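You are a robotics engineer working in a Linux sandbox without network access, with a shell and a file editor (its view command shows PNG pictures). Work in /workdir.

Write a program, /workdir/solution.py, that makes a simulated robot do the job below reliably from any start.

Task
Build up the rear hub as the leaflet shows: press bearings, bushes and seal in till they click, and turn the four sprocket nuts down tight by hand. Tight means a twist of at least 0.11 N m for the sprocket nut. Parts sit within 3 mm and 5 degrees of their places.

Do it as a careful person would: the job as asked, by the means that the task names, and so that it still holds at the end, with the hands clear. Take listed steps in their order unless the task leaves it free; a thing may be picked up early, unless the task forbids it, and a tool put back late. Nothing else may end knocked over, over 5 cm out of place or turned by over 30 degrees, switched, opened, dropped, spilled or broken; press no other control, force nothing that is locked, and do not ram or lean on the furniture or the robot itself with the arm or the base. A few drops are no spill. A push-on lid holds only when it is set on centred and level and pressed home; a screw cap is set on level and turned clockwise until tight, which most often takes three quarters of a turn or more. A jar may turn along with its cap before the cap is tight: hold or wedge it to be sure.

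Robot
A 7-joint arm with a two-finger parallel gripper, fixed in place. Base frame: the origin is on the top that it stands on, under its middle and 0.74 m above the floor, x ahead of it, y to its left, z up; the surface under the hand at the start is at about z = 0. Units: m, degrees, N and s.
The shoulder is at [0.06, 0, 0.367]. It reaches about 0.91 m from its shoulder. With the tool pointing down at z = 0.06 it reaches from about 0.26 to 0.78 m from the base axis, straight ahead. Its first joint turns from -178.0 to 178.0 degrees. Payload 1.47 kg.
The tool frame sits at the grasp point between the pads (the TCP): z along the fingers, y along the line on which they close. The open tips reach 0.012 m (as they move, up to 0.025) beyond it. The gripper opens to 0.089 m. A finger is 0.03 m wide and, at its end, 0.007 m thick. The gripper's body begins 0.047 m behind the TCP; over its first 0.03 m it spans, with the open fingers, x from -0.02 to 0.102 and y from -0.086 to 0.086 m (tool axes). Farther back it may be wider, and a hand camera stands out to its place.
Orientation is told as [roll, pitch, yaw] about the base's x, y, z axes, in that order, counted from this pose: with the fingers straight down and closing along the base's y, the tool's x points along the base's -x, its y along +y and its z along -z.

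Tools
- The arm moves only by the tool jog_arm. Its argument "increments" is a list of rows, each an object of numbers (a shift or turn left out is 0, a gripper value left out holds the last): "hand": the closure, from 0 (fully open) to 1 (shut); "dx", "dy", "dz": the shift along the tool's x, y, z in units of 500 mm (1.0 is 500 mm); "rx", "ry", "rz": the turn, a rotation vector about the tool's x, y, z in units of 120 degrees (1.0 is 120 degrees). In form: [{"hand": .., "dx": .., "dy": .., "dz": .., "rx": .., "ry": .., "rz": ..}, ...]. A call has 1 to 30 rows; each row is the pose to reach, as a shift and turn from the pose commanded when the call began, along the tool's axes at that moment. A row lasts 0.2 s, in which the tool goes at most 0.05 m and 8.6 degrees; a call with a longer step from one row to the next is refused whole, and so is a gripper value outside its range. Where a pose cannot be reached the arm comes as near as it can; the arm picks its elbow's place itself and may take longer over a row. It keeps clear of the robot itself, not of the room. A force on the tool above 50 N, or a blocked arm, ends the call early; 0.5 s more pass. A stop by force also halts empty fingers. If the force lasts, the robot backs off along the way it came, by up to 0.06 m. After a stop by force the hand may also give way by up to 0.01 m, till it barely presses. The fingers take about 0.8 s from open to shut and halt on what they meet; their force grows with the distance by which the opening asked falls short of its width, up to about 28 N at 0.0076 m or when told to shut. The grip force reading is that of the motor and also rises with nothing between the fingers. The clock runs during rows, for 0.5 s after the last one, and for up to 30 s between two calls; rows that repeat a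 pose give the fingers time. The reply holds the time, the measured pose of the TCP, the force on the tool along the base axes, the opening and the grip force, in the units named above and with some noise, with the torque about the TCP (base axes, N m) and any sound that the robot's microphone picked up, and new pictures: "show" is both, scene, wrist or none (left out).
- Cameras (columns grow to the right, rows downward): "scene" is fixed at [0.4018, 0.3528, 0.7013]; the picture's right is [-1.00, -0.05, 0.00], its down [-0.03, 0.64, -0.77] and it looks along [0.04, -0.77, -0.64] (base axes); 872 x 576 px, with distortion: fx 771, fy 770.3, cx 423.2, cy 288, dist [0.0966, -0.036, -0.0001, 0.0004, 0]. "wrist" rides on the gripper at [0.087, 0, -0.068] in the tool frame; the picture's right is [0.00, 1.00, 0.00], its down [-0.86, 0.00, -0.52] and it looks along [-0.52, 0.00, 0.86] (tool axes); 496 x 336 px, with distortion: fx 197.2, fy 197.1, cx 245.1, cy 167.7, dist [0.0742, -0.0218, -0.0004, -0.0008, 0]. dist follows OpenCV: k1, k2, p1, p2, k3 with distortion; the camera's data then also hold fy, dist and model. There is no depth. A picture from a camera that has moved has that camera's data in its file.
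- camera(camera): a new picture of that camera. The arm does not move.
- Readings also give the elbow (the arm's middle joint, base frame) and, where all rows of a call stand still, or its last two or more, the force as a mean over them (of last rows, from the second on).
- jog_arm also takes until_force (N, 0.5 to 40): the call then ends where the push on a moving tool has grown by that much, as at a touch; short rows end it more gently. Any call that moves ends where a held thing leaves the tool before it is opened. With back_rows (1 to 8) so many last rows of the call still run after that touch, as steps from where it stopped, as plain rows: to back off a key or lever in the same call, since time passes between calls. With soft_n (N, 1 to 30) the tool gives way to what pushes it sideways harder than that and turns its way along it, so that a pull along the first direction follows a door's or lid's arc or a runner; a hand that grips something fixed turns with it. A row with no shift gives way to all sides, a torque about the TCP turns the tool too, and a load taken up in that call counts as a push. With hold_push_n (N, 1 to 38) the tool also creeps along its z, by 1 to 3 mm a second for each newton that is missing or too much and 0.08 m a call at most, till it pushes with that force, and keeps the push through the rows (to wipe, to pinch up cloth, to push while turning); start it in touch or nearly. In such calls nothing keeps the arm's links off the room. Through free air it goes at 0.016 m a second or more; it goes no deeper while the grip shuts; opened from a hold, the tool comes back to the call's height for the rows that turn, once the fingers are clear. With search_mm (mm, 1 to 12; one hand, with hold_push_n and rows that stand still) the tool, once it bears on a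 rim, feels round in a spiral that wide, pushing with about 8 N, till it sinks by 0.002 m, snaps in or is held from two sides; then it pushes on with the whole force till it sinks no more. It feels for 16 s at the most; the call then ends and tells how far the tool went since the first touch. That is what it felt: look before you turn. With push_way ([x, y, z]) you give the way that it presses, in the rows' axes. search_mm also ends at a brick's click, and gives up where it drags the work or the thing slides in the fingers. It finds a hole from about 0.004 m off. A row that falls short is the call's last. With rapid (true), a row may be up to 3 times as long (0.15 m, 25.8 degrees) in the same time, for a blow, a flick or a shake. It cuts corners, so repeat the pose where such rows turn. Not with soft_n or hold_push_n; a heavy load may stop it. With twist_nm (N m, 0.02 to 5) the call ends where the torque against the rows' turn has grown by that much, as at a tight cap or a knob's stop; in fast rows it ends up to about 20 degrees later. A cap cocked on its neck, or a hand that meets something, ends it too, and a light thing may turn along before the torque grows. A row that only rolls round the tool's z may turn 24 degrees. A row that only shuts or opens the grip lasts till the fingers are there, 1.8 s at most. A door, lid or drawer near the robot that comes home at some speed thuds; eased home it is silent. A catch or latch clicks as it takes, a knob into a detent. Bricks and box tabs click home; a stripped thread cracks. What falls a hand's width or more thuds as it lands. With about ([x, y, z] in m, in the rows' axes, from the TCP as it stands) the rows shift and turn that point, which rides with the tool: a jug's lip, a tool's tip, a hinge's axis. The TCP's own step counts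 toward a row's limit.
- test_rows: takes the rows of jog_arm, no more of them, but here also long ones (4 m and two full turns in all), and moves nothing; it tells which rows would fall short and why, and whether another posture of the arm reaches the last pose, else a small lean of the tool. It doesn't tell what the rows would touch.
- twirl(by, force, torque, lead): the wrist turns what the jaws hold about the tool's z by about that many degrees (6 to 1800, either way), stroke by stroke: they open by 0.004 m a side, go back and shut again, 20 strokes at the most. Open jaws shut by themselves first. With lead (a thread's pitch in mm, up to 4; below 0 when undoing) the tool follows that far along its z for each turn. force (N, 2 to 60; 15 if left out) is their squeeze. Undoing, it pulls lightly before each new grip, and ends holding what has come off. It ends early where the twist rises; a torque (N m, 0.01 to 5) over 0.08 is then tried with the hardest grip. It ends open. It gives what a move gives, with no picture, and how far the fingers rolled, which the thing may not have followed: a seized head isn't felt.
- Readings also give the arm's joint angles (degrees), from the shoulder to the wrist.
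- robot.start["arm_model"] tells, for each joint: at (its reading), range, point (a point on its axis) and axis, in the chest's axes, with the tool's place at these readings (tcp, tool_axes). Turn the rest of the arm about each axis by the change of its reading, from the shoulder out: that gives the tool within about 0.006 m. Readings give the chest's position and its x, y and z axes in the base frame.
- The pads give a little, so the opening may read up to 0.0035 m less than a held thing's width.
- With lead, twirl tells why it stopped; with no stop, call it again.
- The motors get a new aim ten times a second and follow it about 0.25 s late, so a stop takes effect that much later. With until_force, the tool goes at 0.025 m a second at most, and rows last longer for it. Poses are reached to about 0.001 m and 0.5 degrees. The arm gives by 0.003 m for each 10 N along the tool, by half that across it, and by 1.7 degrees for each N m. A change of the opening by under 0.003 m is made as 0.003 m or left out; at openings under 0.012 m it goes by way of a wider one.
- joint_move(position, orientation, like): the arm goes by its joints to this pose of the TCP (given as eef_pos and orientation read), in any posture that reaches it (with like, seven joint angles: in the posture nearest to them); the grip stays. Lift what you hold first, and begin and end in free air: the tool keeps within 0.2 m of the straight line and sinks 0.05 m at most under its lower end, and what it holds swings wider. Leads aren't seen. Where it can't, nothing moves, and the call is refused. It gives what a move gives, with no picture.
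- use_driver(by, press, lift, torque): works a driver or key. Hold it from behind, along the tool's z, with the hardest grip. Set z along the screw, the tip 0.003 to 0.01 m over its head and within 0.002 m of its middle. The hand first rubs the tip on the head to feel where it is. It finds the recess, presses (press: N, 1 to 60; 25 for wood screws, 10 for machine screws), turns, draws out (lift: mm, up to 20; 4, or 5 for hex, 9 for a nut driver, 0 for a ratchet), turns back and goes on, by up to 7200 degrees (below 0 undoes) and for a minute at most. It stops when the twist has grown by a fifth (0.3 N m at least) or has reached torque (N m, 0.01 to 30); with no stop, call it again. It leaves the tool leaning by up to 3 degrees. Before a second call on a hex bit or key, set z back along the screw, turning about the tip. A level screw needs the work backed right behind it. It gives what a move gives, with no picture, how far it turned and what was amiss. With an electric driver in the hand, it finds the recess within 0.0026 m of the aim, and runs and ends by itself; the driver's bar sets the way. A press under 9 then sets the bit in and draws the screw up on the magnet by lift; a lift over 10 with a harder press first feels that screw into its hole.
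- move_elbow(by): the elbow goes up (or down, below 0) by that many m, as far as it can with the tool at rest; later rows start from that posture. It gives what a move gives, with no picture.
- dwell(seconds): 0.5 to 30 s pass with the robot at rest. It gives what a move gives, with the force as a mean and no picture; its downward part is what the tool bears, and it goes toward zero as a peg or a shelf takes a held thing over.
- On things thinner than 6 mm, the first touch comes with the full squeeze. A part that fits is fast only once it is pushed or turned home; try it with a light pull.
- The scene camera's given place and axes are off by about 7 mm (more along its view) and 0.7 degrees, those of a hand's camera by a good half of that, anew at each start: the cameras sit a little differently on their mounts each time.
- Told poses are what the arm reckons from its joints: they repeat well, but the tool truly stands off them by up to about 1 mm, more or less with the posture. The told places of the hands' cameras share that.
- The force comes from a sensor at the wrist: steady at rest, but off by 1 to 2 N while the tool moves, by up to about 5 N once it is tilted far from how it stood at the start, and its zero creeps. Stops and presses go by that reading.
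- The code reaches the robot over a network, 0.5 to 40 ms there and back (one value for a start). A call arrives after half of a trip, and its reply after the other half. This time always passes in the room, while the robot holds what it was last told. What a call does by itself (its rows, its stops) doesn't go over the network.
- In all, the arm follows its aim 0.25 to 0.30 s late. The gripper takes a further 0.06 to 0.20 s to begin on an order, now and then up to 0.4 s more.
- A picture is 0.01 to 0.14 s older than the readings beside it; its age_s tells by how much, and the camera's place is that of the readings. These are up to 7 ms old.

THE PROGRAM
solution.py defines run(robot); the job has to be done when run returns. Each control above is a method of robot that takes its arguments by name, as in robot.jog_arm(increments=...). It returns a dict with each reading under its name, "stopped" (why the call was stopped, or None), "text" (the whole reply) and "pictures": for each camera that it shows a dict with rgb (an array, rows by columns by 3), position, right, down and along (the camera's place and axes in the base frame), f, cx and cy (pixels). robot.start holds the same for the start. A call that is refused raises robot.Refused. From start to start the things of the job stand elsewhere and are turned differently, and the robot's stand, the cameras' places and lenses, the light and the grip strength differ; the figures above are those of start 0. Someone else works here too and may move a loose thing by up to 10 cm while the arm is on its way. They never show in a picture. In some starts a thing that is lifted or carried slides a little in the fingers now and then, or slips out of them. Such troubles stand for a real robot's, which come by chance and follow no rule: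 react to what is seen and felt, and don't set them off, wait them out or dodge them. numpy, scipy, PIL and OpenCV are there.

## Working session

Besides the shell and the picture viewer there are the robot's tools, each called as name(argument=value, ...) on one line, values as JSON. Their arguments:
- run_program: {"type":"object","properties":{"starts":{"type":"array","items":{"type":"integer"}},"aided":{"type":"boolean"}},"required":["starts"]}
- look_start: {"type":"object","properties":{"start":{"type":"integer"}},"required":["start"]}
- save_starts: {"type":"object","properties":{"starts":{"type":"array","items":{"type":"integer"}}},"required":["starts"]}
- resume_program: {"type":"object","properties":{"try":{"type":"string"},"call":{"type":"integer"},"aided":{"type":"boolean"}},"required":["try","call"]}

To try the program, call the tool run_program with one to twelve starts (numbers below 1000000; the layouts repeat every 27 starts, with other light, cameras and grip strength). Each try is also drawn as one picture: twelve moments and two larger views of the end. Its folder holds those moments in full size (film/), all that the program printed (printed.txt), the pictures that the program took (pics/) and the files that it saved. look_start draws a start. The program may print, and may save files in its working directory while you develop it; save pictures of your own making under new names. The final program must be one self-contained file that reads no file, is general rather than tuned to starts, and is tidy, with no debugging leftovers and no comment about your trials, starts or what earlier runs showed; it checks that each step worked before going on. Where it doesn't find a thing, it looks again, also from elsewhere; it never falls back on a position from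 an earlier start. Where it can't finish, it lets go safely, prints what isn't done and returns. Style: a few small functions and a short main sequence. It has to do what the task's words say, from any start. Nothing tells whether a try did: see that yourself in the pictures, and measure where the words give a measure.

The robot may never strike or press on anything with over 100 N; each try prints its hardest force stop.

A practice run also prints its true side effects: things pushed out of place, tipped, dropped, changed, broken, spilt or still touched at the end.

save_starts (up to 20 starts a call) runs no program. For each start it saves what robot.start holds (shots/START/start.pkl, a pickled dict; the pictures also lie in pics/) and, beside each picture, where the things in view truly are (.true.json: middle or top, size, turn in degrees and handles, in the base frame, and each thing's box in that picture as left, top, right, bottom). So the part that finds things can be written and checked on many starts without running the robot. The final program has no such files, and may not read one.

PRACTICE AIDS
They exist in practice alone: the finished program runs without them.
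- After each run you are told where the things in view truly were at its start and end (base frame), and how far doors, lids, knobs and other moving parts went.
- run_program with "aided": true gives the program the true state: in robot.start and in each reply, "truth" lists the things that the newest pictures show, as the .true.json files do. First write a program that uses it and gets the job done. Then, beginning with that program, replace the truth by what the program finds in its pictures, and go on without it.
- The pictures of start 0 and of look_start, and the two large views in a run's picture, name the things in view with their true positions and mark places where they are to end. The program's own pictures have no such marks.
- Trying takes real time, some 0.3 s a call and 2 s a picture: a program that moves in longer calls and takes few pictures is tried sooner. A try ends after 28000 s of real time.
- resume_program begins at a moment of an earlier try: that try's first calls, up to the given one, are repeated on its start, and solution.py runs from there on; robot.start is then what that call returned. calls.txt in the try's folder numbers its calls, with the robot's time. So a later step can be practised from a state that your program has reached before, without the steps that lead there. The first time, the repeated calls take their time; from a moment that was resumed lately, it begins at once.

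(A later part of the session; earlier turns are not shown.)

```bash
cd /workdir; cat src/35_arm.py src/40_plan.py src/45_eyes.py
```

```text
# ---------------------------------------------------------------- the arm

DOWN = np.diag([-1.0, 1.0, -1.0])


class Pose(namedtuple('Pose', 'p R')):
    """The TCP's place and the tool's axes."""

    def shifted(self, shift):
        return Pose(self.p + shift, self.R)

    def back(self, distance):
        return self.shifted(-distance * self.R[:, 2])

    def world(self, points):
        return points @ self.R.T + self.p

    def local(self, points):
        return (points - self.p) @ self.R


def tool_axes(facing, tilt=0):
    """The camera's side points to this bearing, and the fingers lean that way from straight down."""
    return turn(Z, facing + 180) @ DOWN @ turn(Y, tilt)


class Arm:
    """The robot's controls in terms of poses in the base frame."""

    def __init__(self, robot, bench):
        self.robot, self.bench, self.load, self.sounds = robot, bench, None, Counter()
        model, chest = robot.start['arm_model'], np.array(robot.start['chest position'])
        self.home, self.limits = np.array(model['at']), np.array(model['range'])
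        self.pivots, self.axles = np.array(model['point']) + chest, unit(np.array(model['axis']))
        self.tool = Pose(np.array(model['tcp']) + chest, np.array(model['tool_axes']).T)
        self.note(robot.start)

    def note(self, reply, aim=None):
        """Takes in the readings, and the pose that is now commanded if the call went through."""
        self.reply, self.width, self.joints = reply, reply['width'], np.array(reply['joint angles'])
        self.pose = Pose(np.array(reply['eef_pos']),
                         Rotation.from_euler('xyz', reply['orientation'], degrees=True).as_matrix() @ DOWN)
        self.aim = aim if aim and not reply['stopped'] else self.pose
        self.sounds.update(str(reply.get('heard')).split(', '))
        if reply.get('heard'): log('HEARD', reply['heard'])  # DEBUG

    @property
    def tips(self):
        """The height of the fingertips when they point straight down."""
        return self.pose.p[2] - tip_reach(self.width)

    def forward(self, joints):
        """The tool's pose, and a point on each joint's axis and its direction."""
        whole, shift, pivots, axles = np.eye(3), np.zeros(3), [], []
        for pivot, axle, spin in zip(self.pivots, self.axles, turn(self.axles, (joints - self.home)[:, None])):
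            pivots.append(whole @ pivot + shift)
            axles.append(whole @ axle)
            shift, whole = shift + whole @ (pivot - spin @ pivot), whole @ spin
        return Pose(whole @ self.tool.p + shift, whole @ self.tool.R), np.array(pivots), np.array(axles)

    def solve(self, pose):
        """Joint angles in an easy posture for this pose, or None."""
        ahead = outward(pose.back(0.15).p)
        joints = np.array([ahead, 20, 0, 115, 0, 45, wrap(ahead - bearing(pose.R[:, 1]) - 90)])
        ease = np.array([1, 1, 0.3, 1, 0.8, 1, 1])
        for _ in range(30):
            now, pivots, axles = self.forward(joints)
            error = np.r_[pose.p - now.p, 0.3 * Rotation.from_matrix(pose.R @ now.R.T).as_rotvec()]
            if error @ error < 1e-7:
                easy = 30 < joints[3] < 176 and np.all(np.abs(joints[[2, 4, 6]]) < [45, 115, 165])
                return joints if easy else None
            slopes = np.r_[np.cross(axles, now.p - pivots).T, 0.3 * axles.T] * ease
            step = slopes.T @ np.linalg.solve(slopes @ slopes.T + (1e-5 + 0.1 * error @ error) * np.eye(6), error)
            joints = np.clip(joints + np.degrees(ease * step), *(self.limits + [3, -3]).T)
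        return None

    def room(self, joints, hand, but=None):
        """The least clearance of the forearm, the gripper's body and these points of the hand."""
        pose, pivots, _ = self.forward(joints)
        forearm = np.r_[np.linspace(pivots[3], pivots[5], 6), np.linspace(pivots[5], pose.back(0.27).p, 3)]
        points = np.concatenate([forearm, pose.world(BODY_SHAPE), pose.world(hand)])
        margins = np.repeat([0.055, 0.004, 0], [len(forearm), len(BODY_SHAPE), len(hand)])
        return (self.bench.clearance(points, but) - margins).min()

    def hand(self):
        return np.concatenate([*finger_shape(self.width), *([] if self.load is None else [self.load])])

    def fits(self, pose, hand, margin, but=None):
        """Whether the arm reaches this pose with so much room."""
        if self.bench.clearance(pose.world(hand), but).min() < margin:
            return False
        joints = self.solve(pose)
        return joints is not None and self.room(joints, hand, but) >= margin - 0.001

    def raised(self, pose, height):
        """A reachable pose over this one, at least so high."""
        inward = heading(outward(pose.p)) * np.sign(0.45 - gap(pose.p, SHOULDER))
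        above = (pose.shifted(max(height - pose.p[2], 0) * Z + pull * inward) for pull in np.arange(0, 0.13, 0.02))
        return next((p for p in above if self.solve(p) is not None), None)

    def is_clear(self, route, margin):
        """Whether there is so much room all along a route, except just where it begins and ends."""
        hand = self.hand()
        path = np.concatenate([np.linspace(start, end, int(np.abs(end - start).max() / 3) + 6)
                               for start, end in zip(route, route[1:])])
        rooms = np.array([self.room(joints, hand) for joints in path])
        leeway = [rooms[end] - 0.002 + 0.001 * np.abs(path - path[end]).max(1) for end in (0, -1)]
        return np.all(rooms >= np.minimum(margin, np.minimum(*leeway)))

    def travel(self, goal):
        """Goes to a pose by the joints, as high on the way as it takes to pass everything."""
        ahead = outward(goal.p)
        detour = Pose(SHOULDER + 0.42 * heading(ahead) + 0.24 * Z, tool_axes(ahead))
        for by_way_of, margin, height in product(([], [detour]), (0.02, 0.005), (0, 0.12, 0.16, 0.2, 0.25, 0.32)):
            up, down = ([self.raised(end, height)] if end.p[2] < height - 0.01 else [] for end in (self.pose, goal))
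            stops = up + by_way_of + down + [goal]
            route = [None if stop is None else self.solve(stop) for stop in stops]
            if all(joints is not None for joints in route) and self.is_clear([self.joints] + route, margin):
                try:
                    for stop, joints in zip(stops, route):
                        self.swing(stop, joints)
                    return
                except self.robot.Refused as refusal:
                    log('refused', refusal, stop.p, joints)  # DEBUG
                    continue
        raise Lost('there is no clear way for the arm')

    def swing(self, pose, joints):
        angles = Rotation.from_matrix(pose.R @ DOWN).as_euler('xyz', degrees=True)
        self.note(self.robot.joint_move(position=pose.p.tolist(), orientation=angles.tolist(), like=joints.tolist()),
                  pose)
        if np.abs(self.joints - joints).max() > 8 or self.reply['stopped']: log('posture', joints, self.joints, self.reply['stopped'])  # DEBUG
        self.check_load()
        if np.linalg.norm(self.pose.p - pose.p) > 0.02:
            raise Lost('the arm was stopped on its way')

    def move(self, pose, step=0.025, **options):
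        """Goes straight to a nearby pose; tells how far short of it the tool stopped."""
        shift = self.aim.local(pose.p)
        spin = Rotation.from_matrix(self.aim.R.T @ pose.R).as_rotvec(degrees=True)
        count = int(min(30, 1 + max(np.linalg.norm(shift) / step, np.linalg.norm(spin) / 8)))
        rows = [dict(zip(('dx', 'dy', 'dz', 'rx', 'ry', 'rz'), (np.r_[shift / 0.5, spin / 120] * share).tolist()))
                for share in np.arange(1, count + 1) / count]
        self.note(self.robot.jog_arm(increments=rows, **options), pose)
        if self.reply['stopped'] and not options: log('stopped', self.reply['stopped'])  # DEBUG
        self.check_load()
        return np.linalg.norm(pose.p - self.pose.p)

    def feel(self, pose, force, step=0.005):
        """Goes gently toward a pose till the tool meets this force."""
        return self.move(pose, step, until_force=force)

    def search(self, force, reach):
        """Feels round for the hole under what is held, and pushes it in."""
        self.note(self.robot.jog_arm(increments=[{}] * 2, hold_push_n=force, search_mm=reach / MM,
                                     push_way=(-self.pose.R[2]).tolist()))
        self.check_load()

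    def grip(self, width):
        self.load = None
        self.note(self.robot.jog_arm(increments=[{'hand': float(np.clip(1 - width / OPEN, 0, 1))}] * 2), self.aim)

    def hold(self, points):
        """Notes that the fingers now carry the thing that these points lie on."""
        self.load, self.held_width, self.held_force = self.pose.local(points), self.width, self.reply['finger_force']

    def check_load(self):
        if self.load is not None and (self.width < 0.6 * self.held_width or 'left the tool' in str(self.reply['stopped'])
                                      or self.reply['finger_force'] < 0.4 * self.held_force):
            log('lost load', self.width, self.reply['finger_force'], self.pose.p, self.reply['text'][-300:])  # DEBUG
            self.load = None
            raise Lost('the part slipped out of the fingers')

    def lift(self, height):
        """Lifts what is held straight up, after sliding it out from under the robot's stand if need be."""
        hand, start = self.hand(), self.pose.shifted(0.009 * Z)
        slides = [0 * Z] + [far * heading(way) for far in (0.02, 0.04, 0.06, 0.08, 0.1) for way in range(0, 360, 20)]
        floor = min(0.004, self.bench.clearance(start.world(hand)).min() - 0.001)

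        def is_free(slide):
            path = np.r_[np.linspace(0 * Z, slide, 5), np.linspace(slide, slide + height * Z, 8)]
            return all(self.bench.clearance(start.world(hand) + shift).min() > floor for shift in path)

        slide = next(filter(is_free, slides), 0 * Z)
        if slide.any():
            self.move(start)
            self.move(start.shifted(slide), step=0.012)
        self.move(self.raised(start.shifted(slide), start.p[2] + height) or start.shifted(slide + height * Z), step=0.012)


# ---------------------------------------------------------------- choosing grasps

# A grasp, the opening before it, and the tilt at which to stand the part down (None: it can go straight in).
Grasp = namedtuple('Grasp', 'pose width opening set_tilt')
TILTS = np.arange(-35, 61, 5)
HOVER = 0.06
NOT_UPRIGHT = 13    # the least cost of a grasp from which a part can only be laid on its side


def fingers(grasp):
    return np.concatenate([*finger_shape(grasp.width), *finger_shape(grasp.opening)])


def first_that_fits(arm, grasps, thing, hover=HOVER):
    """The first grasp that the arm can come to; roomy ones are preferred to the next few."""
    reach = {}

    def can_reach(pose):
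        key = tuple(pose.R.round(2).flat) + tuple((pose.p / 0.01).round())
        if key not in reach:
            reach[key] = arm.solve(pose) is not None and arm.solve(pose.back(hover)) is not None
        return reach[key]

    found = []
    for cost, grasp in sorted(grasps, key=lambda entry: entry[0]):
        if found and cost > min(total for total, _ in found):
            break
        hand = fingers(grasp)
        points = grasp.pose.world(hand)
        room = arm.bench.clearance(points, thing).min()
        way_in = (grasp.pose.back(share * hover) for share in (0, 0.3, 0.6, 1))
        if room > 0.0015 and can_reach(grasp.pose) and all(arm.fits(pose, hand, 0.0015, thing) for pose in way_in):
            aside = arm.bench.clearance(points + 0.004 * Z, thing).min()
            found.append((cost + 1.5 * ramp(aside, 0.005, 0.0015), grasp))
    if not found:
        raise Lost('the fingers cannot get at the part')
    return min(found, key=lambda entry: entry[0])[1]


def covered_length(line, behind_tip, aside):
    """How much of a line of contact (tool frame) lies well on the pads when its middle is placed so."""
    across_tip, across_side = np.abs(unit(line)[[0, 2]])
    share = np.linspace(-0.475, 0.475, 20)
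    x, back = aside + share * line[0], behind_tip - share * line[2]
    on_pad = (np.abs(x) < 0.015 - 0.003 * across_side) & (back > 0.0025 * across_tip) & (back < 0.028)
    return on_pad.mean() * np.linalg.norm(line)


def tipping_angle(kind):
    return np.degrees(np.arctan2(kind.radius, kind.height / 2))


def set_down_cost(held, width):
    """The best tilt of the tool to set a held part down at, upright or else lying, and its cost."""
    kind, angles = held.kind, np.radians(TILTS)
    up = np.c_[np.sin(angles), 0 * angles, -np.cos(angles)]
    lean = np.arccos((up @ held.axis).clip(-1, 1))
    bottom = up @ held.centre - kind.radius * np.sin(lean) - kind.height / 2 * np.abs(np.cos(lean))
    drop = np.maximum(bottom + 0.015 * np.abs(up[:, 0]) - tip_reach(width) * up[:, 2] + MM, 0)
    lean = np.degrees(lean)
    cost = np.where(lean < 0.6 * tipping_angle(kind), 4 + (lean / 15) ** 2, NOT_UPRIGHT + np.abs(90 - lean) / 3)
    cost += drop / 0.002 + np.abs(TILTS - 5) / 50
    return TILTS[cost.argmin()], cost.min()


def small_part_grasps(part):
    """Grasps with their costs: the upright ones that suit the hub come first."""
    kind, ahead = part.kind, outward(part.centre)
    if stands(part):
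        facings, tilts = ahead + steps(150, 15), [0, 10, 20, 30, 40, 50, 60, -15, -30]
    else:
        facings, tilts = bearing(part.axis) + np.arange(0, 360, 180 if abs(part.axis[2]) > 0.01 else 90), TILTS
    for facing, tilt in product(facings, tilts):
        axes = tool_axes(facing, tilt)
        axis = part.axis @ axes
        by_faces = abs(axis[1]) > 0.7
        width, line = (kind.height, 2 * kind.radius * Z) if by_faces else (2 * kind.radius, kind.height * axis)
        effort = abs(wrap(facing - ahead)) / 150 + abs(tilt) / 50
        nominal = kind.hold - kind.height / 2
        holds = product(steps(0.012, 0.003), [nominal, -0.006, -0.003, 0, 0.0015, 0.003, 0.0045, 0.006, 0.009, 0.012])
        for aside, depth in holds:
            length = covered_length(line, depth, aside)
            if length < min(0.3 * kind.height, 0.008):
                continue
            centre = np.array([aside, 0, tip_reach(width) - depth])
            if axis[2] < -0.999 and tilt == 0 and aside == 0 and depth == nominal:
                set_tilt, cost = None, 0
            else:
                set_tilt, cost = set_down_cost(part._replace(centre=centre, axis=axis), width)
                cost += abs(aside) / 0.012 + 3 * ramp(length, min(kind.height, 0.014), 0)
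            pose = Pose(part.centre - axes @ centre, axes)
            yield cost + effort, Grasp(pose, width, width + 0.013, set_tilt)
            yield cost + effort + 1, Grasp(pose, width, width + 0.007, set_tilt)


def carrier_grasps(frame):
    """By the boss, closing between the studs; the tool leans out where it is far."""
    for quarter, skew, tilt in product(range(4), (0, -12, 12), (0, 6, 12, 18, 24)):
        facing = frame.yaw + 90 * quarter + skew
        axes, aside = tool_axes(facing, tilt), -0.006 * ramp(tilt, 0, 18)
        corner = 0.0497 + (0.015 + aside) * np.sin(np.radians(tilt))
        pose = Pose(at_height(frame.origin, corner) - axes @ [aside, 0, tip_reach(0.058)], axes)
        cost = tilt / 6 + abs(skew) / 12 + abs(wrap(facing - outward(frame.origin))) / 90
        yield cost, Grasp(pose, 0.058, 0.07, None)


def sprocket_grasps(frame):
    """By the wall, with one finger in the hole."""
    for side, way in product(range(0, 360, 15), (-90, 90)):
        p = frame.world(0.0505 * heading(side) + (0.0325 + tip_reach(0.05)) * Z)
        facing = frame.yaw + side + way
        cost = 20 * abs(gap(p, SHOULDER) - 0.45) + abs(wrap(side, 90)) / 45 + abs(wrap(facing - outward(p))) / 200
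        yield cost, Grasp(Pose(p, tool_axes(facing)), 0.05, 0.062, None)


def viewpoints(target, side, distance):
    """Poses from which the wrist camera shows a target, those that see it from this side first."""
    options = []
    for swing, tilt in product(steps(150, 30), range(-30, 61, 10)):
        axes = tool_axes(outward(target) + swing, tilt)
        for up, right in product((0, 12, 24), (0, -20, 20)):
            ray = axes @ unit(turn(Y, up) @ SIGHT + np.tan(np.radians(right)) * Y)
            miss = np.degrees(np.arccos(np.clip(-ray @ unit(side), -1, 1)))
            cost = miss + abs(swing) / 10 + abs(up - 6) / 3 + abs(right) / 3 + abs(tilt - 10) / 10
            options.append((cost, Pose(target - distance * ray - axes @ CAMERA, axes)))
    return [pose for _, pose in sorted(options, key=lambda option: option[0])]


# ---------------------------------------------------------------- looking

def look_alikes(kind):
    return [other for other in KINDS if other.look == kind.look or {other.look, kind.look} == {'black', 'steel'}]


class Eyes:
    """Takes pictures with the wrist camera and keeps the bench up to date."""

    def __init__(self, arm):
        self.arm, self.bench, self.mount = arm, arm.bench, np.zeros(6)

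    def view(self):
        """A picture from where the hand is, less what the hand and its load cover."""
        arm = self.arm
        reply = arm.robot.camera(camera='wrist')
        TRUTH[0] = reply.get('truth') or []; keep(reply['pictures']['wrist'], arm)  # DEBUG
        view = View(reply['pictures']['wrist'], self.mount)
        shapes = [finger[i:i + 30] for finger in finger_shape(arm.width) for i in range(0, len(finger) - 15, 15)]
        shapes += [block(0.03, 0.045, [0.045, 0.06])] + ([] if arm.load is None else [arm.load])
        view.blank(covered(view, [arm.pose.world(shape) for shape in shapes]))
        return view

    def evidence(self, view, known=()):
        """What a picture shows beside the large things and these known parts."""
        drums = [d for piece in self.bench.pieces for d in piece.drums()] + [drum(0.02 * (X + Y), 0.135, 0, 0.06)]
        shapes = [drum_points(d) for d in drums] + [grid(*np.c_[STAND_LOW, STAND_HIGH])]
        evidence = Evidence(view, self.bench.board, covered(view, shapes) | (view.shown == 0))
        if known:
            evidence.forget(covered(view, [drum_points(drum_of(part)) for part in known], 0))
        return evidence

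    def look(self, target, side=Z, distance=0.24, but=None):
        """A picture of a spot, from as near to this side as the arm can get a clear sight."""
        arm, hand = self.arm, self.arm.hand()
        for pose in viewpoints(target, side, distance):
            sight = np.linspace(pose.world(CAMERA), target, 12)[:-2]
            if self.bench.clearance(sight, but).min() > 0.005 and arm.fits(pose, hand, 0.03):
                arm.travel(pose)
                return self.view()
        raise Lost('the camera cannot be brought to a spot')

    def scan(self, row):
        """Pictures all along the board, at this distance from its middle line."""
        targets = self.bench.board.world(grid(np.linspace(-0.3, 0.36, 6), [row], [BOARD_TOP]))
        views = []
        for target in sorted(targets, key=lambda t: gap(t, min(targets[[0, -1]], key=partial(gap, self.arm.pose.p)))):
            with suppress(Lost):
                views.append(self.look(target, Z + 0.25 * heading(outward(target)), 0.26))
        return views

    def first_sight_of_hub(self):
        hub = self.bench.hub
        for shift in (0, 0.08, -0.08):
            target = hub.top + shift * self.bench.board.axes[:, 0]
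            view = self.look(target, Z + 0.6 * heading(outward(target)), 0.23, hub)
            match, frame, mount = find_hub_roughly(view, target)
            log('hub roughly', match, frame.pose, mount)  # DEBUG
            if match > 0.45:
                hub.frame, self.mount = frame, mount
                return view
        raise Trouble('the hub is not in sight')

    def get_bearings(self):
        """Calibrates the wrist camera on the hub and the board, and finds everything."""
        bench, hub = self.bench, self.bench.hub
        self.arm.grip(0)
        hub_views = [self.first_sight_of_hub()]
        for swing in (110, -110):
            axes = tool_axes(outward(hub.top) + swing)
            self.arm.travel(Pose(hub.top - axes @ (CAMERA + 0.16 * SIGHT), axes))
            hub_views.append(self.view())
        views = self.scan(FRONT_ROW)
        frame, board, self.mount = calibrate(hub_views, views, hub.frame, bench.board, self.mount)
        log('calibrated', frame.pose, board.pose, self.mount)  # DEBUG
        bench.lay_out(board)
        bench.hub.frame = frame
        self.locate(bench.sprocket)
        self.locate(bench.carrier)
        self.take_stock(views)

    def take_stock(self, views):
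        """Finds the loose small parts in these pictures; those seen before are taken to be the same way up."""
        bench = self.bench
        spots = bench.board.world(grid(steps(0.48, 0.003), steps(0.24, 0.003) - 0.08, [0]))
        spots = spots[np.maximum(STAND_LOW - spots, spots - STAND_HIGH)[:, :2].max(1) > 0]
        found, known = find_parts([self.evidence(view) for view in views], spots), bench.parts
        tops = [tumbled_top(bench.board, part) for part in found]
        moves = np.array([[gap(new.centre, old.centre) + 9 * (new.kind != old.kind) for old in known] for new in found])
        for i, j in zip(*linear_sum_assignment(np.sqrt(moves.reshape(len(found), len(known))))):
            if moves[i, j] < 0.15:
                tops[i] = known[j].axis + found[i].centre - known[j].centre + 0.1 * Z
        bench.parts = [with_top(part, top) for part, top in zip(found, tops)]
        for part in self.bench.parts: log('  ', brief(part))  # DEBUG

    def survey(self, *rows):
        self.arm.grip(0)
        self.take_stock([view for row in rows for view in self.scan(row)])

    def confirm(self, piece):
        """Whether a picture from here shows a large thing about where it was; notes its exact place."""
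        frame = piece.frame
        match, found = find_outline([self.view()], piece.outline, frame.origin, 0.01, frame.yaw + steps(6, 3))
        log('confirm', piece.name, match, (found.pose - frame.pose) * [1e3, 1e3, 1], 'yaw', found.yaw, true_near(found.origin, {'hub': 'rear hub', 'carrier': 'sprocket carrier'}.get(piece.name, 'gold')))  # DEBUG
        if match > GOOD_MATCH:
            piece.frame = found
        return match > GOOD_MATCH

    def locate(self, piece):
        """Searches for a large thing round where it was, from several sides if need be."""
        frame, ahead = piece.frame, outward(piece.top)
        for lean, way in ((0.3, 0), (0.5, 90), (0.5, -90), (0.5, 180)):
            with suppress(Lost):
                view = self.look(piece.top, Z + lean * heading(ahead + way), 0.21, piece)
                match, found = find_outline([view], piece.outline, frame.origin, 0.12, frame.yaw + steps(45, 5))
                log('locate', piece.name, match, (found.pose - frame.pose) * [1e3, 1e3, 1], 'yaw', found.yaw, true_near(found.origin, {'hub': 'rear hub', 'carrier': 'sprocket carrier'}.get(piece.name, 'gold')))  # DEBUG
                if match > GOOD_MATCH:
                    piece.frame = found
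                    return
        raise Trouble(f'the {piece.name} is not in sight')

    def refit(self, part, views):
        """The part as these pictures show it, or None where they do not; notes it on the bench."""
        self.bench.forget(part)
        evidence = [self.evidence(view, self.bench.parts) for view in views]
        seen = fit_part(evidence, look_alikes(part.kind), part.centre)
        if seen:
            seen = with_top(centred(seen, views[-1]) if stands(seen) else seen, part.axis + 0.1 * Z)
        log('refit', len(views), brief(seen), seen and ((seen.centre - part.centre) * 1e3).round(1), true_near((seen or part).centre))  # DEBUG
        self.bench.parts.append(seen or part)
        return seen

    def side_views(self, part):
        """Two close pictures from different sides, to tell how a part lies or leans."""
        views = []
        for way in (60, -60):
            with suppress(Lost):
                views.append(self.look(part.centre, Z + 0.7 * heading(outward(part.centre) + way), 0.18, part))
        return views
```

```bash
cd /workdir; cat src/50_skills.py src/60_main.py; cat dev/lg.sh dev/build.sh
```

```text
# ---------------------------------------------------------------- handling

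SEAL_GRIP = 0.040    # the seal is only lightly squeezed, so that it stays round
SLOW = 0.0005        # a row so short that a touch tilts nothing in the fingers
NUT_TORQUE = 0.18
NUT_GRIP = 0.1213    # fingertips this high hold a nut all the way down, and clear the carrier's boss
POCKETS, STUDS = (radius * heading(45 + 90 * np.arange(4)) for radius in (POCKET_CIRCLE, STUD_CIRCLE))
CENTRE = np.zeros(3)


def effort(part):
    return abs(gap(part.centre, SHOULDER) - 0.48) + (part.axis[2] < 0.999) + 0.3 * ramp(part.score, 0.6, 0.2)


class Hand:
    """Picks things up and sets them down."""

    def __init__(self, arm, eyes):
        self.arm, self.eyes, self.bench = arm, eyes, arm.bench
        self.taken = None    # the thing in the fingers, as it stood
        self.taken_at = self.lifted_to = None
        self.misses = []     # poses at which the fingers failed to take hold

    def best_grasp(self, grasps, thing, hover=HOVER):
        def missed(pose):
            return any(gap(pose.p, miss.p) < 0.02 and np.abs(pose.R - miss.R).max() < 0.3 for miss in self.misses)
        return first_that_fits(self.arm, [(cost + 12 * missed(g.pose), g) for cost, g in grasps], thing, hover)

    def choose(self, kind):
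        """The handiest loose part of a kind; looks over the table anew if none is known."""
        for rows in ([], [FRONT_ROW], [FRONT_ROW, BACK_ROW]):
            if rows:
                self.eyes.survey(*rows)
            parts = [part for part in self.bench.parts if part.kind == kind]
            if parts:
                return min(parts, key=effort)
        raise Trouble(f'no {kind.name} is in sight')

    def approach(self, part):
        """Brings the open hand over a part and looks again; gives the part as seen and its grasp."""
        kind, views = part.kind, []
        if not stands(part):
            views = self.eyes.side_views(part)
            part = self.eyes.refit(part, views)
        for _ in range(3):
            if part is None or part.kind != kind:
                break
            grasp = self.best_grasp(small_part_grasps(part), part)
            log('grasp', grasp.pose.local(part.centre), 'facing', wrap(bearing(grasp.pose.R[:, 1]) + 90 - outward(part.centre)), 'tilt', np.degrees(np.arcsin(grasp.pose.R[2, 0])), grasp.opening, grasp.set_tilt)  # DEBUG
            self.arm.grip(grasp.opening)
            self.arm.travel(grasp.pose.back(HOVER))
            views.append(self.eyes.view())
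            planned, part = part, self.eyes.refit(part, views[-1:])
            if part and len(views) > 1 and gap(part.centre, planned.centre) < 0.008:
                part = self.eyes.refit(part, views)
            if part and part.kind == kind and is_alike(part, planned):
                return part, grasp._replace(pose=grasp.pose.shifted(part.centre - planned.centre))
        raise Lost(f'the {kind.name} is not where it was')

    def close_on(self, grasp, squeeze=0.0):
        """Goes in from the hover and shuts the fingers; backs off unless they hold the right width."""
        arm = self.arm
        short = arm.feel(grasp.pose, 5)
        if short < 0.003:
            arm.grip(squeeze)
        log('closed', 'short', short, 'w', arm.width, arm.reply['finger_force'], arm.reply['force'])  # DEBUG
        if short < 0.003 and -0.007 < arm.width - grasp.width < 0.003 and arm.reply['finger_force'] > 2:
            return True
        self.misses.append(grasp.pose)
        arm.grip(grasp.opening)
        arm.move(grasp.pose.back(HOVER))
        return False

    def lift(self, thing, points):
        self.taken, self.taken_at = thing, self.arm.pose
        self.bench.forget(thing)
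        self.arm.hold(points)
        self.arm.lift(0.04)
        self.lifted_to = self.arm.pose

    def release(self, width):
        self.taken = None
        self.arm.grip(width)

    def fetch(self, kind):
        """Picks up a part of a kind, upright and held so that it can go straight in."""
        part = self.choose(kind)
        for _ in range(6):
            part, grasp = self.approach(part)
            if not self.close_on(grasp, SEAL_GRIP if kind is SEAL else 0):
                raise Lost(f'the fingers missed the {kind.name}')
            self.lift(part, drum_points(drum_of(part)))
            if grasp.set_tilt is None:
                return
            part = self.stand_down(grasp.set_tilt)
        raise Lost(f'the {kind.name} will not stand upright')

    def set_downs(self, tilt, opening):
        """The ways to set the held part on the board with the tool at this tilt: its pose, and the part at rest."""
        arm, kind = self.arm, self.taken.kind
        hand = np.concatenate([*finger_shape(arm.width), *finger_shape(opening)])
        for spot, swing in product(self.bench.free_spots()[:40], (0, 45, -45, 90, -90)):
            axes = tool_axes(outward(spot) + swing, tilt)
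            lowest = (np.r_[arm.load, hand] @ axes[2]).min()
            pose = Pose(at_height(spot - axes @ arm.load.mean(0), BOARD_TOP - lowest), axes)
            if arm.fits(pose.shifted(0.01 * Z), hand, 0.009) and arm.solve(pose.back(0.04)) is not None:
                top = axes @ (self.taken.axis @ self.taken_at.R)
                upright = abs(top[2]) > np.cos(np.radians(tipping_angle(kind)))
                centre = spot + (kind.height / 2 if upright else kind.radius) * Z
                yield pose, Part(kind, centre, unit(top * (Z if upright else X + Y)), 1)

    def can_be_righted(self, part):
        with suppress(Lost):
            return stands(part) or self.best_grasp([g for g in small_part_grasps(part) if g[0] < NOT_UPRIGHT], part)
        return False

    def stand_down(self, tilt):
        """Sets the held part down on a free spot of the board, with the tool at this tilt; gives the part."""
        arm = self.arm
        opening = max(arm.width, 2 * self.taken.kind.radius) + 0.01
        handy = (way for way in islice(self.set_downs(tilt, opening), 15) if self.can_be_righted(way[1]))
        pose, part = next(chain(handy, self.set_downs(tilt, opening)), (None, None))
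        if not part:
            raise Lost('there is no free spot on the board')
        arm.travel(pose.shifted(0.025 * Z))
        short = arm.feel(pose.shifted(-0.008 * Z), 3)
        log('stood down', brief(part), 'short', short - 0.008, 'w', arm.width)  # DEBUG
        self.bench.parts.append(part)
        self.release(opening)
        arm.move(arm.pose.back(0.04), step=0.012)
        return part

    def fetch_piece(self, piece, grasps):
        """Picks up the carrier or the sprocket; gives the hand's pose in the piece's frame."""
        arm = self.arm
        for _ in range(4):
            grasp, before = self.best_grasp(grasps(piece.frame), piece, 0.05), piece.frame
            arm.grip(grasp.opening)
            arm.travel(grasp.pose.back(0.05))
            if not self.eyes.confirm(piece):
                self.eyes.locate(piece)
            elif gap(piece.frame.origin, before.origin) < 0.003:
                if self.close_on(grasp._replace(pose=piece.frame.carry(before.relate(grasp.pose)))):
                    self.lift(piece, np.concatenate([drum_points(d) for d in piece.drums()]) + 0.006 * Z)
                    return piece.frame.relate(self.taken_at)
        raise Lost(f'the {piece.name} is not where it was')

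    def put_back(self):
        """Sets the held carrier or sprocket down where it was lifted from."""
        arm, piece = self.arm, self.taken
        arm.travel(self.lifted_to)
        arm.feel(self.lifted_to.shifted(-0.06 * Z), 8)
        self.bench.pieces.append(piece)
        self.release(arm.width + 0.012)
        arm.move(arm.pose.back(0.05))

    def let_go(self):
        """Sets down what is held, or notes what has dropped; tells whether the bench is as noted."""
        is_piece = isinstance(self.taken, Piece)
        if self.arm.load is not None:
            self.arm.lift(0.03)
            self.put_back() if is_piece else self.stand_down(0)
            return True
        if self.taken:
            (self.bench.pieces if is_piece else self.bench.parts).append(self.taken)
            self.release(self.arm.width)
        return is_piece

    def recover(self):
        if not self.let_go():
            self.eyes.survey(FRONT_ROW)


class Fitter:
    """Builds up the hub."""

    def __init__(self, hand):
        self.hand, self.arm, self.eyes, self.bench = hand, hand.arm, hand.eyes, hand.bench
        self.sag = 0.0      # how much too high the arm reckons itself at the hub
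        self.clicked = 0    # the number of parts that have been pressed in
        self.faults = []

    @property
    def hub(self):
        return self.bench.hub

    @property
    def tips(self):
        return self.arm.tips - self.sag

    @property
    def top(self):
        return self.hub.bulk[-1][1]

    def over(self, place, height, width=None):
        """The upright pose that puts the fingertips at this height over a place on the hub."""
        p = at_height(self.hub.frame.world(place), height + self.sag + tip_reach(width or self.arm.width))
        return Pose(p, tool_axes(outward(self.hub.top)))

    def check_hub(self):
        """Goes over the hub and makes sure of where it stands."""
        hang = 0 if self.arm.load is None else self.arm.load[:, 2].max() - tip_reach(self.arm.width)
        for _ in range(3):
            above = self.over(CENTRE, self.top + max(hang + 0.015, 0.035))
            self.arm.travel(above.shifted(-0.035 * above.R[:, 0]))
            if self.eyes.confirm(self.hub):
                return
            self.eyes.locate(self.hub)
        raise Lost('the hub is not where it was')

    def sink(self, height, force, step):
        """Feels straight down toward a height of the fingertips; tells how far over it they stop."""
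        self.arm.feel(self.arm.aim.shifted((height - self.tips) * Z), force, step)
        return self.tips - height

    def rise(self):
        """Takes the empty fingers straight up, clear of the hub."""
        self.arm.move(self.arm.aim.shifted(max(self.top + 0.009 - self.tips, 0) * Z))

    def touch(self, place, height, width=0.0):
        """Sets the fingertips lightly on a place of the hub; tells how far over this height they bear."""
        self.rise()
        self.arm.grip(width)
        self.arm.move(self.over(place, self.top + 0.009))
        self.sink(height - 0.004, 3, 2 * SLOW)
        log('touch', 'off', (self.tips - height) * 1e3, said(self.arm.reply))  # DEBUG
        return self.tips - height

    def press(self, force):
        self.sink(self.tips - 0.02, force, 0.002)
        log('press', force, self.tips, said(self.arm.reply))  # DEBUG

    def insert(self, kind, place, rim, depth):
        """Feels a part so deep into the hole at a place on the hub, and lets go."""
        arm, at_rim = self.arm, rim + kind.height - kind.hold
        self.hand.fetch(kind)
        self.check_hub()
        arm.move(self.over(place, self.tips))
        self.sink(at_rim + 0.003, 4, 0.005)
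        self.sink(at_rim - 0.003, 2, SLOW)
        log('lowered', kind.name, 'sunk', (at_rim - self.tips) * 1e3, said(arm.reply))  # DEBUG
        if self.tips < at_rim - 0.001:
            self.sink(at_rim - depth - 0.002, 3, max(depth / 12, SLOW))
            log('  on, short', (self.tips - at_rim + depth) * 1e3, said(arm.reply))  # DEBUG
        if self.tips > at_rim - depth + 0.0013:
            arm.search(3, 0.004)
            log('  searched, short', (self.tips - at_rim + depth) * 1e3, (arm.pose.p - self.over(place, rim).p)[:2] * 1e3, said(arm.reply))  # DEBUG
        if abs(self.tips - at_rim + depth) > 0.0018:
            raise Lost(f'the {kind.name} does not go in')
        self.hand.release(max(arm.width, 2 * kind.radius) + 0.008)

    def take_out(self, kind, place, rim):
        """Lifts out a part that has jammed in its hole, if it still stands out of it."""
        width = 2 * kind.radius
        self.rise()
        self.arm.grip(width + 0.014)
        if self.hand.close_on(Grasp(self.over(place, rim + 0.001, width), width, width + 0.014, 0)):
            part = Part(kind, at_height(self.arm.pose.p, rim + 0.002), Z, 1)
            self.hand.lift(part, drum_points(drum_of(part)))
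            raise Lost(f'the {kind.name} went in askew')

    def press_in(self, kind, place, rim, top):
        """Sets a part into its hole and presses it till it clicks; its top is then at this height."""
        width = 0.02 if kind is SEAL else 0
        self.insert(kind, place, rim, kind.height - kind.hold)
        snaps = self.arm.sounds['snap']
        if self.touch(place, top, width) > 0.004:
            self.press(6)
        if self.tips > top + 0.004:
            self.take_out(kind, place, rim)
            self.touch(place, top, width)
        for force in (34, 38, 40):
            self.press(force)
            if self.arm.sounds['snap'] > snaps:
                self.clicked += 1
                return self.rise()
        if abs(self.tips - top) > 0.002:
            raise Trouble(f'the {kind.name} does not go home')
        self.faults.append(f'a {kind.name} is in, but did not click')
        self.rise()

    def all_hold(self):
        """Whether the parts that were pressed in still hold; a bush that has popped is pressed anew by its stud."""
        for place in [*STUDS, *STUDS]:
            if self.arm.sounds['snap'] - self.arm.sounds['pop'] >= self.clicked:
                return True
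            self.touch(place, STUD_TOP)
            self.press(38)
            self.rise()
        return False

    def mount(self, piece, grasps, rise, entry):
        """Puts the carrier or the sprocket on, so much higher than it stood; its pins or studs meet earlier by entry."""
        arm = self.arm
        arm.grip(0.06)
        self.check_hub()
        grip = self.hand.fetch_piece(piece, grasps)
        x, y, yaw = self.hub.frame.pose
        poses = [Frame(x, y, yaw + quarter).carry(grip).shifted((rise + self.sag) * Z) for quarter in range(0, 360, 90)]
        poses = [pose for pose in poses if all(arm.solve(pose.shifted(z * Z)) is not None for z in (0, entry + 0.025))]
        if not poses:
            raise Lost('the hub is out of reach')
        seat = min(poses, key=lambda pose: np.abs(arm.solve(pose)[[2, 4, 6]]).sum())
        arm.travel(seat.shifted((entry + 0.025) * Z))
        self.eyes.view()  # DEBUG
        for twist in (0, 1.2, -1.2):
            arm.feel(Pose(seat.p + (entry + 0.004) * Z, turn(Z, twist) @ seat.R), 4)
            arm.feel(arm.aim.shifted(-0.011 * Z), 2.5, SLOW)
            log('entered', piece.name, (arm.pose.p - seat.p) * 1e3, said(arm.reply))  # DEBUG
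            if arm.pose.p[2] > seat.p[2] + entry - 0.004:
                arm.search(4, 0.004)
                log('searched', (arm.pose.p - seat.p) * 1e3, said(arm.reply))  # DEBUG
            if arm.pose.p[2] < seat.p[2] + entry - 0.004:
                arm.feel(Pose(at_height(arm.pose.p, seat.p[2] - 0.002), arm.aim.R), 5, 2 * SLOW)
                log('mounted', piece.name, (arm.pose.p - seat.p) * 1e3, said(arm.reply))  # DEBUG
                return self.hand.release(arm.width + 0.009)
        raise Lost(f'the {piece.name} does not go on')

    def press_flat(self, name, height):
        """Feels a face between the studs, and presses where it is above this height, till two sides in a row are down."""
        was_down = False
        for side in (0, 180, 90, 270, 0, 180):
            is_down = self.touch(0.054 * heading(side), height) < 0.0017
            if is_down and was_down:
                return self.rise()
            if not is_down:
                self.press(15)
            was_down = is_down
        raise Trouble(f'the {name} does not lie flat')

    def fit_tube(self):
        self.check_hub()
        self.sag += self.touch(0.026 * X, HUB_TOP)
        self.rise()
        self.insert(TUBE, CENTRE, BORE_TOP, BORE_TOP + TUBE.height - TUBE.hold - HUB_TOP)
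        self.rise()

    def fit_carrier(self):
        self.mount(self.bench.carrier, carrier_grasps, CARRIER_RISE, 0.014)
        self.hub.outline, self.hub.bulk = MOUNTED_OUTLINE, self.hub.bulk + [(0.065, 0.11), (0.057, 0.129)]
        self.press_flat('carrier', CARRIER_TOP)
        self.all_hold()

    def fit_sprocket(self):
        self.mount(self.bench.sprocket, sprocket_grasps, BOSS_TOP - 0.0325, 0.009)
        self.hub.outline, self.hub.bulk = WHEEL_OUTLINE, self.hub.bulk[:2] + [(0.077, 0.116), (0.062, 0.129)]
        self.press_flat('sprocket', SPROCKET_TOP)

    def tighten(self):
        """Turns the nut between the fingers till the twist rises with the fingers clear of the carrier's boss."""
        arm, stud = self.arm, self.arm.pose.p
        for _ in range(8):
            upright = tool_axes(bearing(arm.pose.R[:, 0]))
            arm.feel(Pose(at_height(stud, arm.pose.p[2] + NUT_GRIP - self.tips), upright), 4, 0.002)
            log('regrip', self.tips, arm.width, said(arm.reply))  # DEBUG
            arm.note(arm.robot.twirl(by=760, torque=NUT_TORQUE, lead=0.01))
            log('twirl', self.tips, (arm.pose.p - stud)[:2] * 1e3, arm.reply['force'], said(arm.reply))  # DEBUG
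            if 'torque' in str(arm.reply['stopped']) and self.tips > BOSS_TOP + 0.0003:
                return True
            arm.grip(2 * NUT.radius + 0.009)
        return False

    def fit_nut(self, place):
        self.insert(NUT, place, STUD_TOP, 0.0038)
        self.hub.outline = self.hub.outline[:, gap(self.hub.outline[0], place) > 0.01]
        if QUICK: return self.rise()  # DEBUG
        tight = self.tighten()
        if abs(self.touch(place, SPROCKET_TOP + NUT.height, 0.009)) > 0.002 or not tight:
            self.faults.append('a sprocket nut is not tight')
        self.rise()

    def fit_collar(self):
        if not self.all_hold():
            self.faults.append('a pressed part has come loose')
        self.insert(COLLAR, CENTRE, BOSS_TOP, BOSS_TOP - BLUE_TOP)
        self.hub.bulk = self.hub.bulk + [(0.015, 0.137)]
        self.touch(CENTRE, COLLAR_TOP)
        self.press(10)
        if abs(self.tips - COLLAR_TOP) > 0.002:
            self.faults.append('the axle collar is not home')
        self.rise()

    def steps(self):
        return [('spacer tube', self.fit_tube),
                ('orange bearing', partial(self.press_in, ORANGE, CENTRE, HUB_TOP, HUB_TOP)),
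                *[('drive bush', partial(self.press_in, BUSH, place, HUB_TOP, BUSH_TOP)) for place in POCKETS],
                ('carrier', self.fit_carrier),
                ('blue bearing', partial(self.press_in, BLUE, CENTRE, BOSS_TOP, BLUE_TOP)),
                ('dust seal', partial(self.press_in, SEAL, CENTRE, BOSS_TOP, BOSS_TOP)),
                ('sprocket', self.fit_sprocket),
                *[('sprocket nut', partial(self.fit_nut, place)) for place in STUDS],
                ('axle collar', self.fit_collar)]


# ---------------------------------------------------------------- the job

def see_board(robot):
    """The board's frame from the scene camera; the arm draws back if it is in the way. None if it is not found."""
    picture = robot.start['pictures']['scene']
    for _ in range(3):
        board = find_board(View(picture))
        if board:
            return board
        picture = robot.jog_arm(increments=[{'dz': -0.05}, {'dz': -0.1}], show='scene')['pictures']['scene']
    return None


def persist(step, hand):
    """Runs a step, anew after each mishap."""
    for attempt in range(8):
        try:
            if attempt:
                hand.recover()
            return step()
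        except (Lost, hand.arm.robot.Refused) as mishap:
            print('Trying again:', mishap)
            log('AGAIN', mishap)  # DEBUG
    raise Trouble('too many mishaps')


def run(robot):
    robot = Counted(robot)  # DEBUG
    if RESUME: globals()["see_board"] = lambda r: Frame(0, 0, 0)  # DEBUG
    board = see_board(robot)
    if not board:
        return print('The parts board is not in sight. Nothing is done.')
    arm = Arm(robot, Bench(board))
    CLOCK[0] = arm  # DEBUG
    eyes = Eyes(arm)
    hand = Hand(arm, eyes)
    fitter = Fitter(hand)
    todo = [('finding the parts', eyes.get_bearings), *fitter.steps()]
    if resumed(eyes): fitter.sag = SAG; del todo[:FIRST + 1]  # DEBUG
    if TRIAL: return TRIAL(fitter)  # DEBUG
    try:
        while todo:
            checkpoint(eyes, 15 - len(todo), todo[0][0])  # DEBUG
            persist(todo[0][1], hand)
            del todo[0]
    except Trouble as trouble:
        print(f'Stopped: {trouble}.')
        with suppress(Trouble):
            hand.let_go()
    arm.move(arm.pose.shifted(0.05 * Z))
    left = fitter.faults + [name for name, _ in todo]
    print('Not done: ' + ', '.join(left) if left else 'The hub is built.')
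#!/bin/bash
# lg.sh run from to : compact log
awk -v a=${2:-0} -v b=${3:-99999} '$1>=a && $1<=b' /workdir/runs/$1/log.txt | sed -E 's/force: \[[^]]*\] \| //; s/ +/ /g; s/\[ /[/g; s/ \]/]/g; s/it sank and bears again, or is held from two sides/sank/; s/stop [0-9]+: force/F/; s/\| heard:.*//' | cut -c1-${W:-210}
#!/bin/bash
# usage: build.sh ['extra python lines']  -> dev/sol.py (plain) and solution.py (with extras)
cat /workdir/src/[0-9]*.py > /workdir/dev/sol.py
if [ $# -gt 0 ]; then (cat /workdir/dev/sol.py; echo; echo "$1") > /workdir/solution.py; fi
```

```bash
cd /workdir; grep -H -E "HEARD|AGAIN|lost load" runs/028_start*/log.txt | grep -v "HEARD snap$" | cut -c1-200; ls runs/028_start5 runs/028_start5/film
```

```text
runs/028_start0/log.txt: 518.8 AGAIN the fingers missed the sprocket nut
runs/028_start11/log.txt: 155.6 HEARD thud
runs/028_start11/log.txt: 155.6 lost load 0.0 23.1 [0.3832 0.3993 0.1544] ngles: [50.3, 22.5, 0.6, 118.3, 0.1, 38.9, -0.1]
runs/028_start11/log.txt: 155.6 AGAIN the part slipped out of the fingers
runs/028_start11/log.txt: 433.6 lost load 0.0394 0.2 [0.4647 0.386  0.0937]  [-0.01, -0.02, 0.0]
runs/028_start11/log.txt: 433.6 AGAIN the part slipped out of the fingers
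runs/028_start11/log.txt: 552.8 AGAIN the fingers missed the sprocket nut
runs/028_start13/log.txt: 471.3 AGAIN the fingers missed the sprocket nut
runs/028_start25/log.txt: 270.5 lost load 0.024 1.2 [0.4654 0.4016 0.16  ] 
runs/028_start25/log.txt: 270.5 AGAIN the part slipped out of the fingers
runs/028_start25/log.txt: 272.1 HEARD thud
runs/028_start25/log.txt: 378.0 lost load 0.0125 2.3 [0.5012 0.4749 0.0901] 9.2, -0.7, 48.6, 0.3]
runs/028_start25/log.txt: 378.0 AGAIN the part slipped out of the fingers
runs/028_start25/log.txt: 404.9 lost load 0.0227 1.7 [0.501  0.4777 0.0947] .6, -1.0, 49.2, 0.5]
runs/028_start25/log.txt: 404.9 AGAIN the part slipped out of the fingers
runs/028_start25/log.txt: 489.1 AGAIN the fingers missed the dust seal
runs/028_start25/log.txt: 802.3 AGAIN the fingers missed the sprocket nut
runs/028_start26/log.txt: 264.1 AGAIN the fingers missed the drive bush
runs/028_start3/log.txt: 253.8 AGAIN the fingers missed the drive bush
runs/028_start3/log.txt: 505.5 lost load 0.0123 2.7 [ 0.7261 -0.1012  0.1048] , 54.7, 81.6]
runs/028_start3/log.txt: 505.5 AGAIN the part slipped out of the fingers
runs/028_start3/log.txt:1476.3 lost load 0.0 21.8 [0.4471 0.0416 0.1066] 6, 21.8, 0.3]
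runs/028_start3/log.txt:1476.3 AGAIN the part slipped out of the fingers
runs/028_start4/log.txt:  54.3 AGAIN the fingers cannot get at the part
runs/028_start5/log.txt:  59.9 lost load 0.0 22.8 [0.5074 0.063  0.2004] .0
runs/028_start5/log.txt:  59.9 AGAIN the part slipped out of the fingers
runs/028_start5/log.txt: 218.1 AGAIN the fingers missed the drive bush
runs/028_start5/log.txt: 466.4 lost load 0.0188 2.1 [ 0.7436 -0.0034  0.0878] 9, 0.2, 55.4, 0.2]
runs/028_start5/log.txt: 466.4 AGAIN the part slipped out of the fingers
runs/028_start5/log.txt: 608.9 HEARD pop
runs/028_start5/log.txt: 608.9 lost load 0.0044 2.3 [0.5272 0.062  0.2072] nger_force: 2.3
runs/028_start5/log.txt: 608.9 AGAIN the part slipped out of the fingers
runs/028_start5:
calls.txt
film
film.png
log.txt
pics
printed.txt
shots.pkl
solution.py
state-1.pkl
state0.pkl
state1.pkl
state2.pkl
state3.pkl
state4.pkl
state5.pkl
state6.pkl
state7.pkl
state8.pkl
state9.pkl

runs/028_start5/film:
00_0s.png
01_29s.png
02_56s.png
03_95s.png
04_126s.png
05_159s.png
06_199s.png
07_247s.png
08_308s.png
09_428s.png
10_535s.png
11_629s.png
```

```bash
cd /workdir; grep -n "==" runs/028_start5/log.txt; cat runs/028_start5/printed.txt; grep -n "==" runs/028_start3/log.txt; cat runs/028_start3/printed.txt
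```

```text
1:   0.0 == -1 finding the parts call 0
19:  31.9 == 0 spacer tube call 23
61: 136.1 == 1 orange bearing call 94
71: 167.9 == 2 drive bush call 116
81: 202.8 == 3 drive bush call 138
106: 268.4 == 4 drive bush call 181
116: 304.4 == 5 drive bush call 203
140: 405.3 == 6 carrier call 263
148: 452.9 == 7 blue bearing call 288
176: 522.5 == 8 dust seal call 330
192: 593.2 == 9 sprocket call 371
Trying again: the part slipped out of the fingers
Trying again: the fingers missed the drive bush
Trying again: the part slipped out of the fingers
Trying again: the part slipped out of the fingers
Stopped: the sprocket is not in sight.
Not done: sprocket, sprocket nut, sprocket nut, sprocket nut, sprocket nut, axle collar
1:   0.0 == -1 finding the parts call 0
19:  32.7 == 0 spacer tube call 23
28:  73.5 == 1 orange bearing call 48
38: 107.7 == 2 drive bush call 70
49: 142.6 == 3 drive bush call 93
59: 178.3 == 4 drive bush call 115
73: 231.3 == 5 drive bush call 147
107: 351.4 == 6 carrier call 217
115: 398.6 == 7 blue bearing call 242
125: 436.8 == 8 dust seal call 264
139: 492.2 == 9 sprocket call 296
159: 561.4 == 10 sprocket nut call 338
175: 762.2 == 11 sprocket nut call 371
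191: 961.5 == 12 sprocket nut call 403
214:1185.6 == 13 sprocket nut call 448
238:1428.7 == 14 axle collar call 503
Trying again: the fingers missed the drive bush
Trying again: the part slipped out of the fingers
Trying again: the part slipped out of the fingers
Not done: a drive bush is in, but did not click
```

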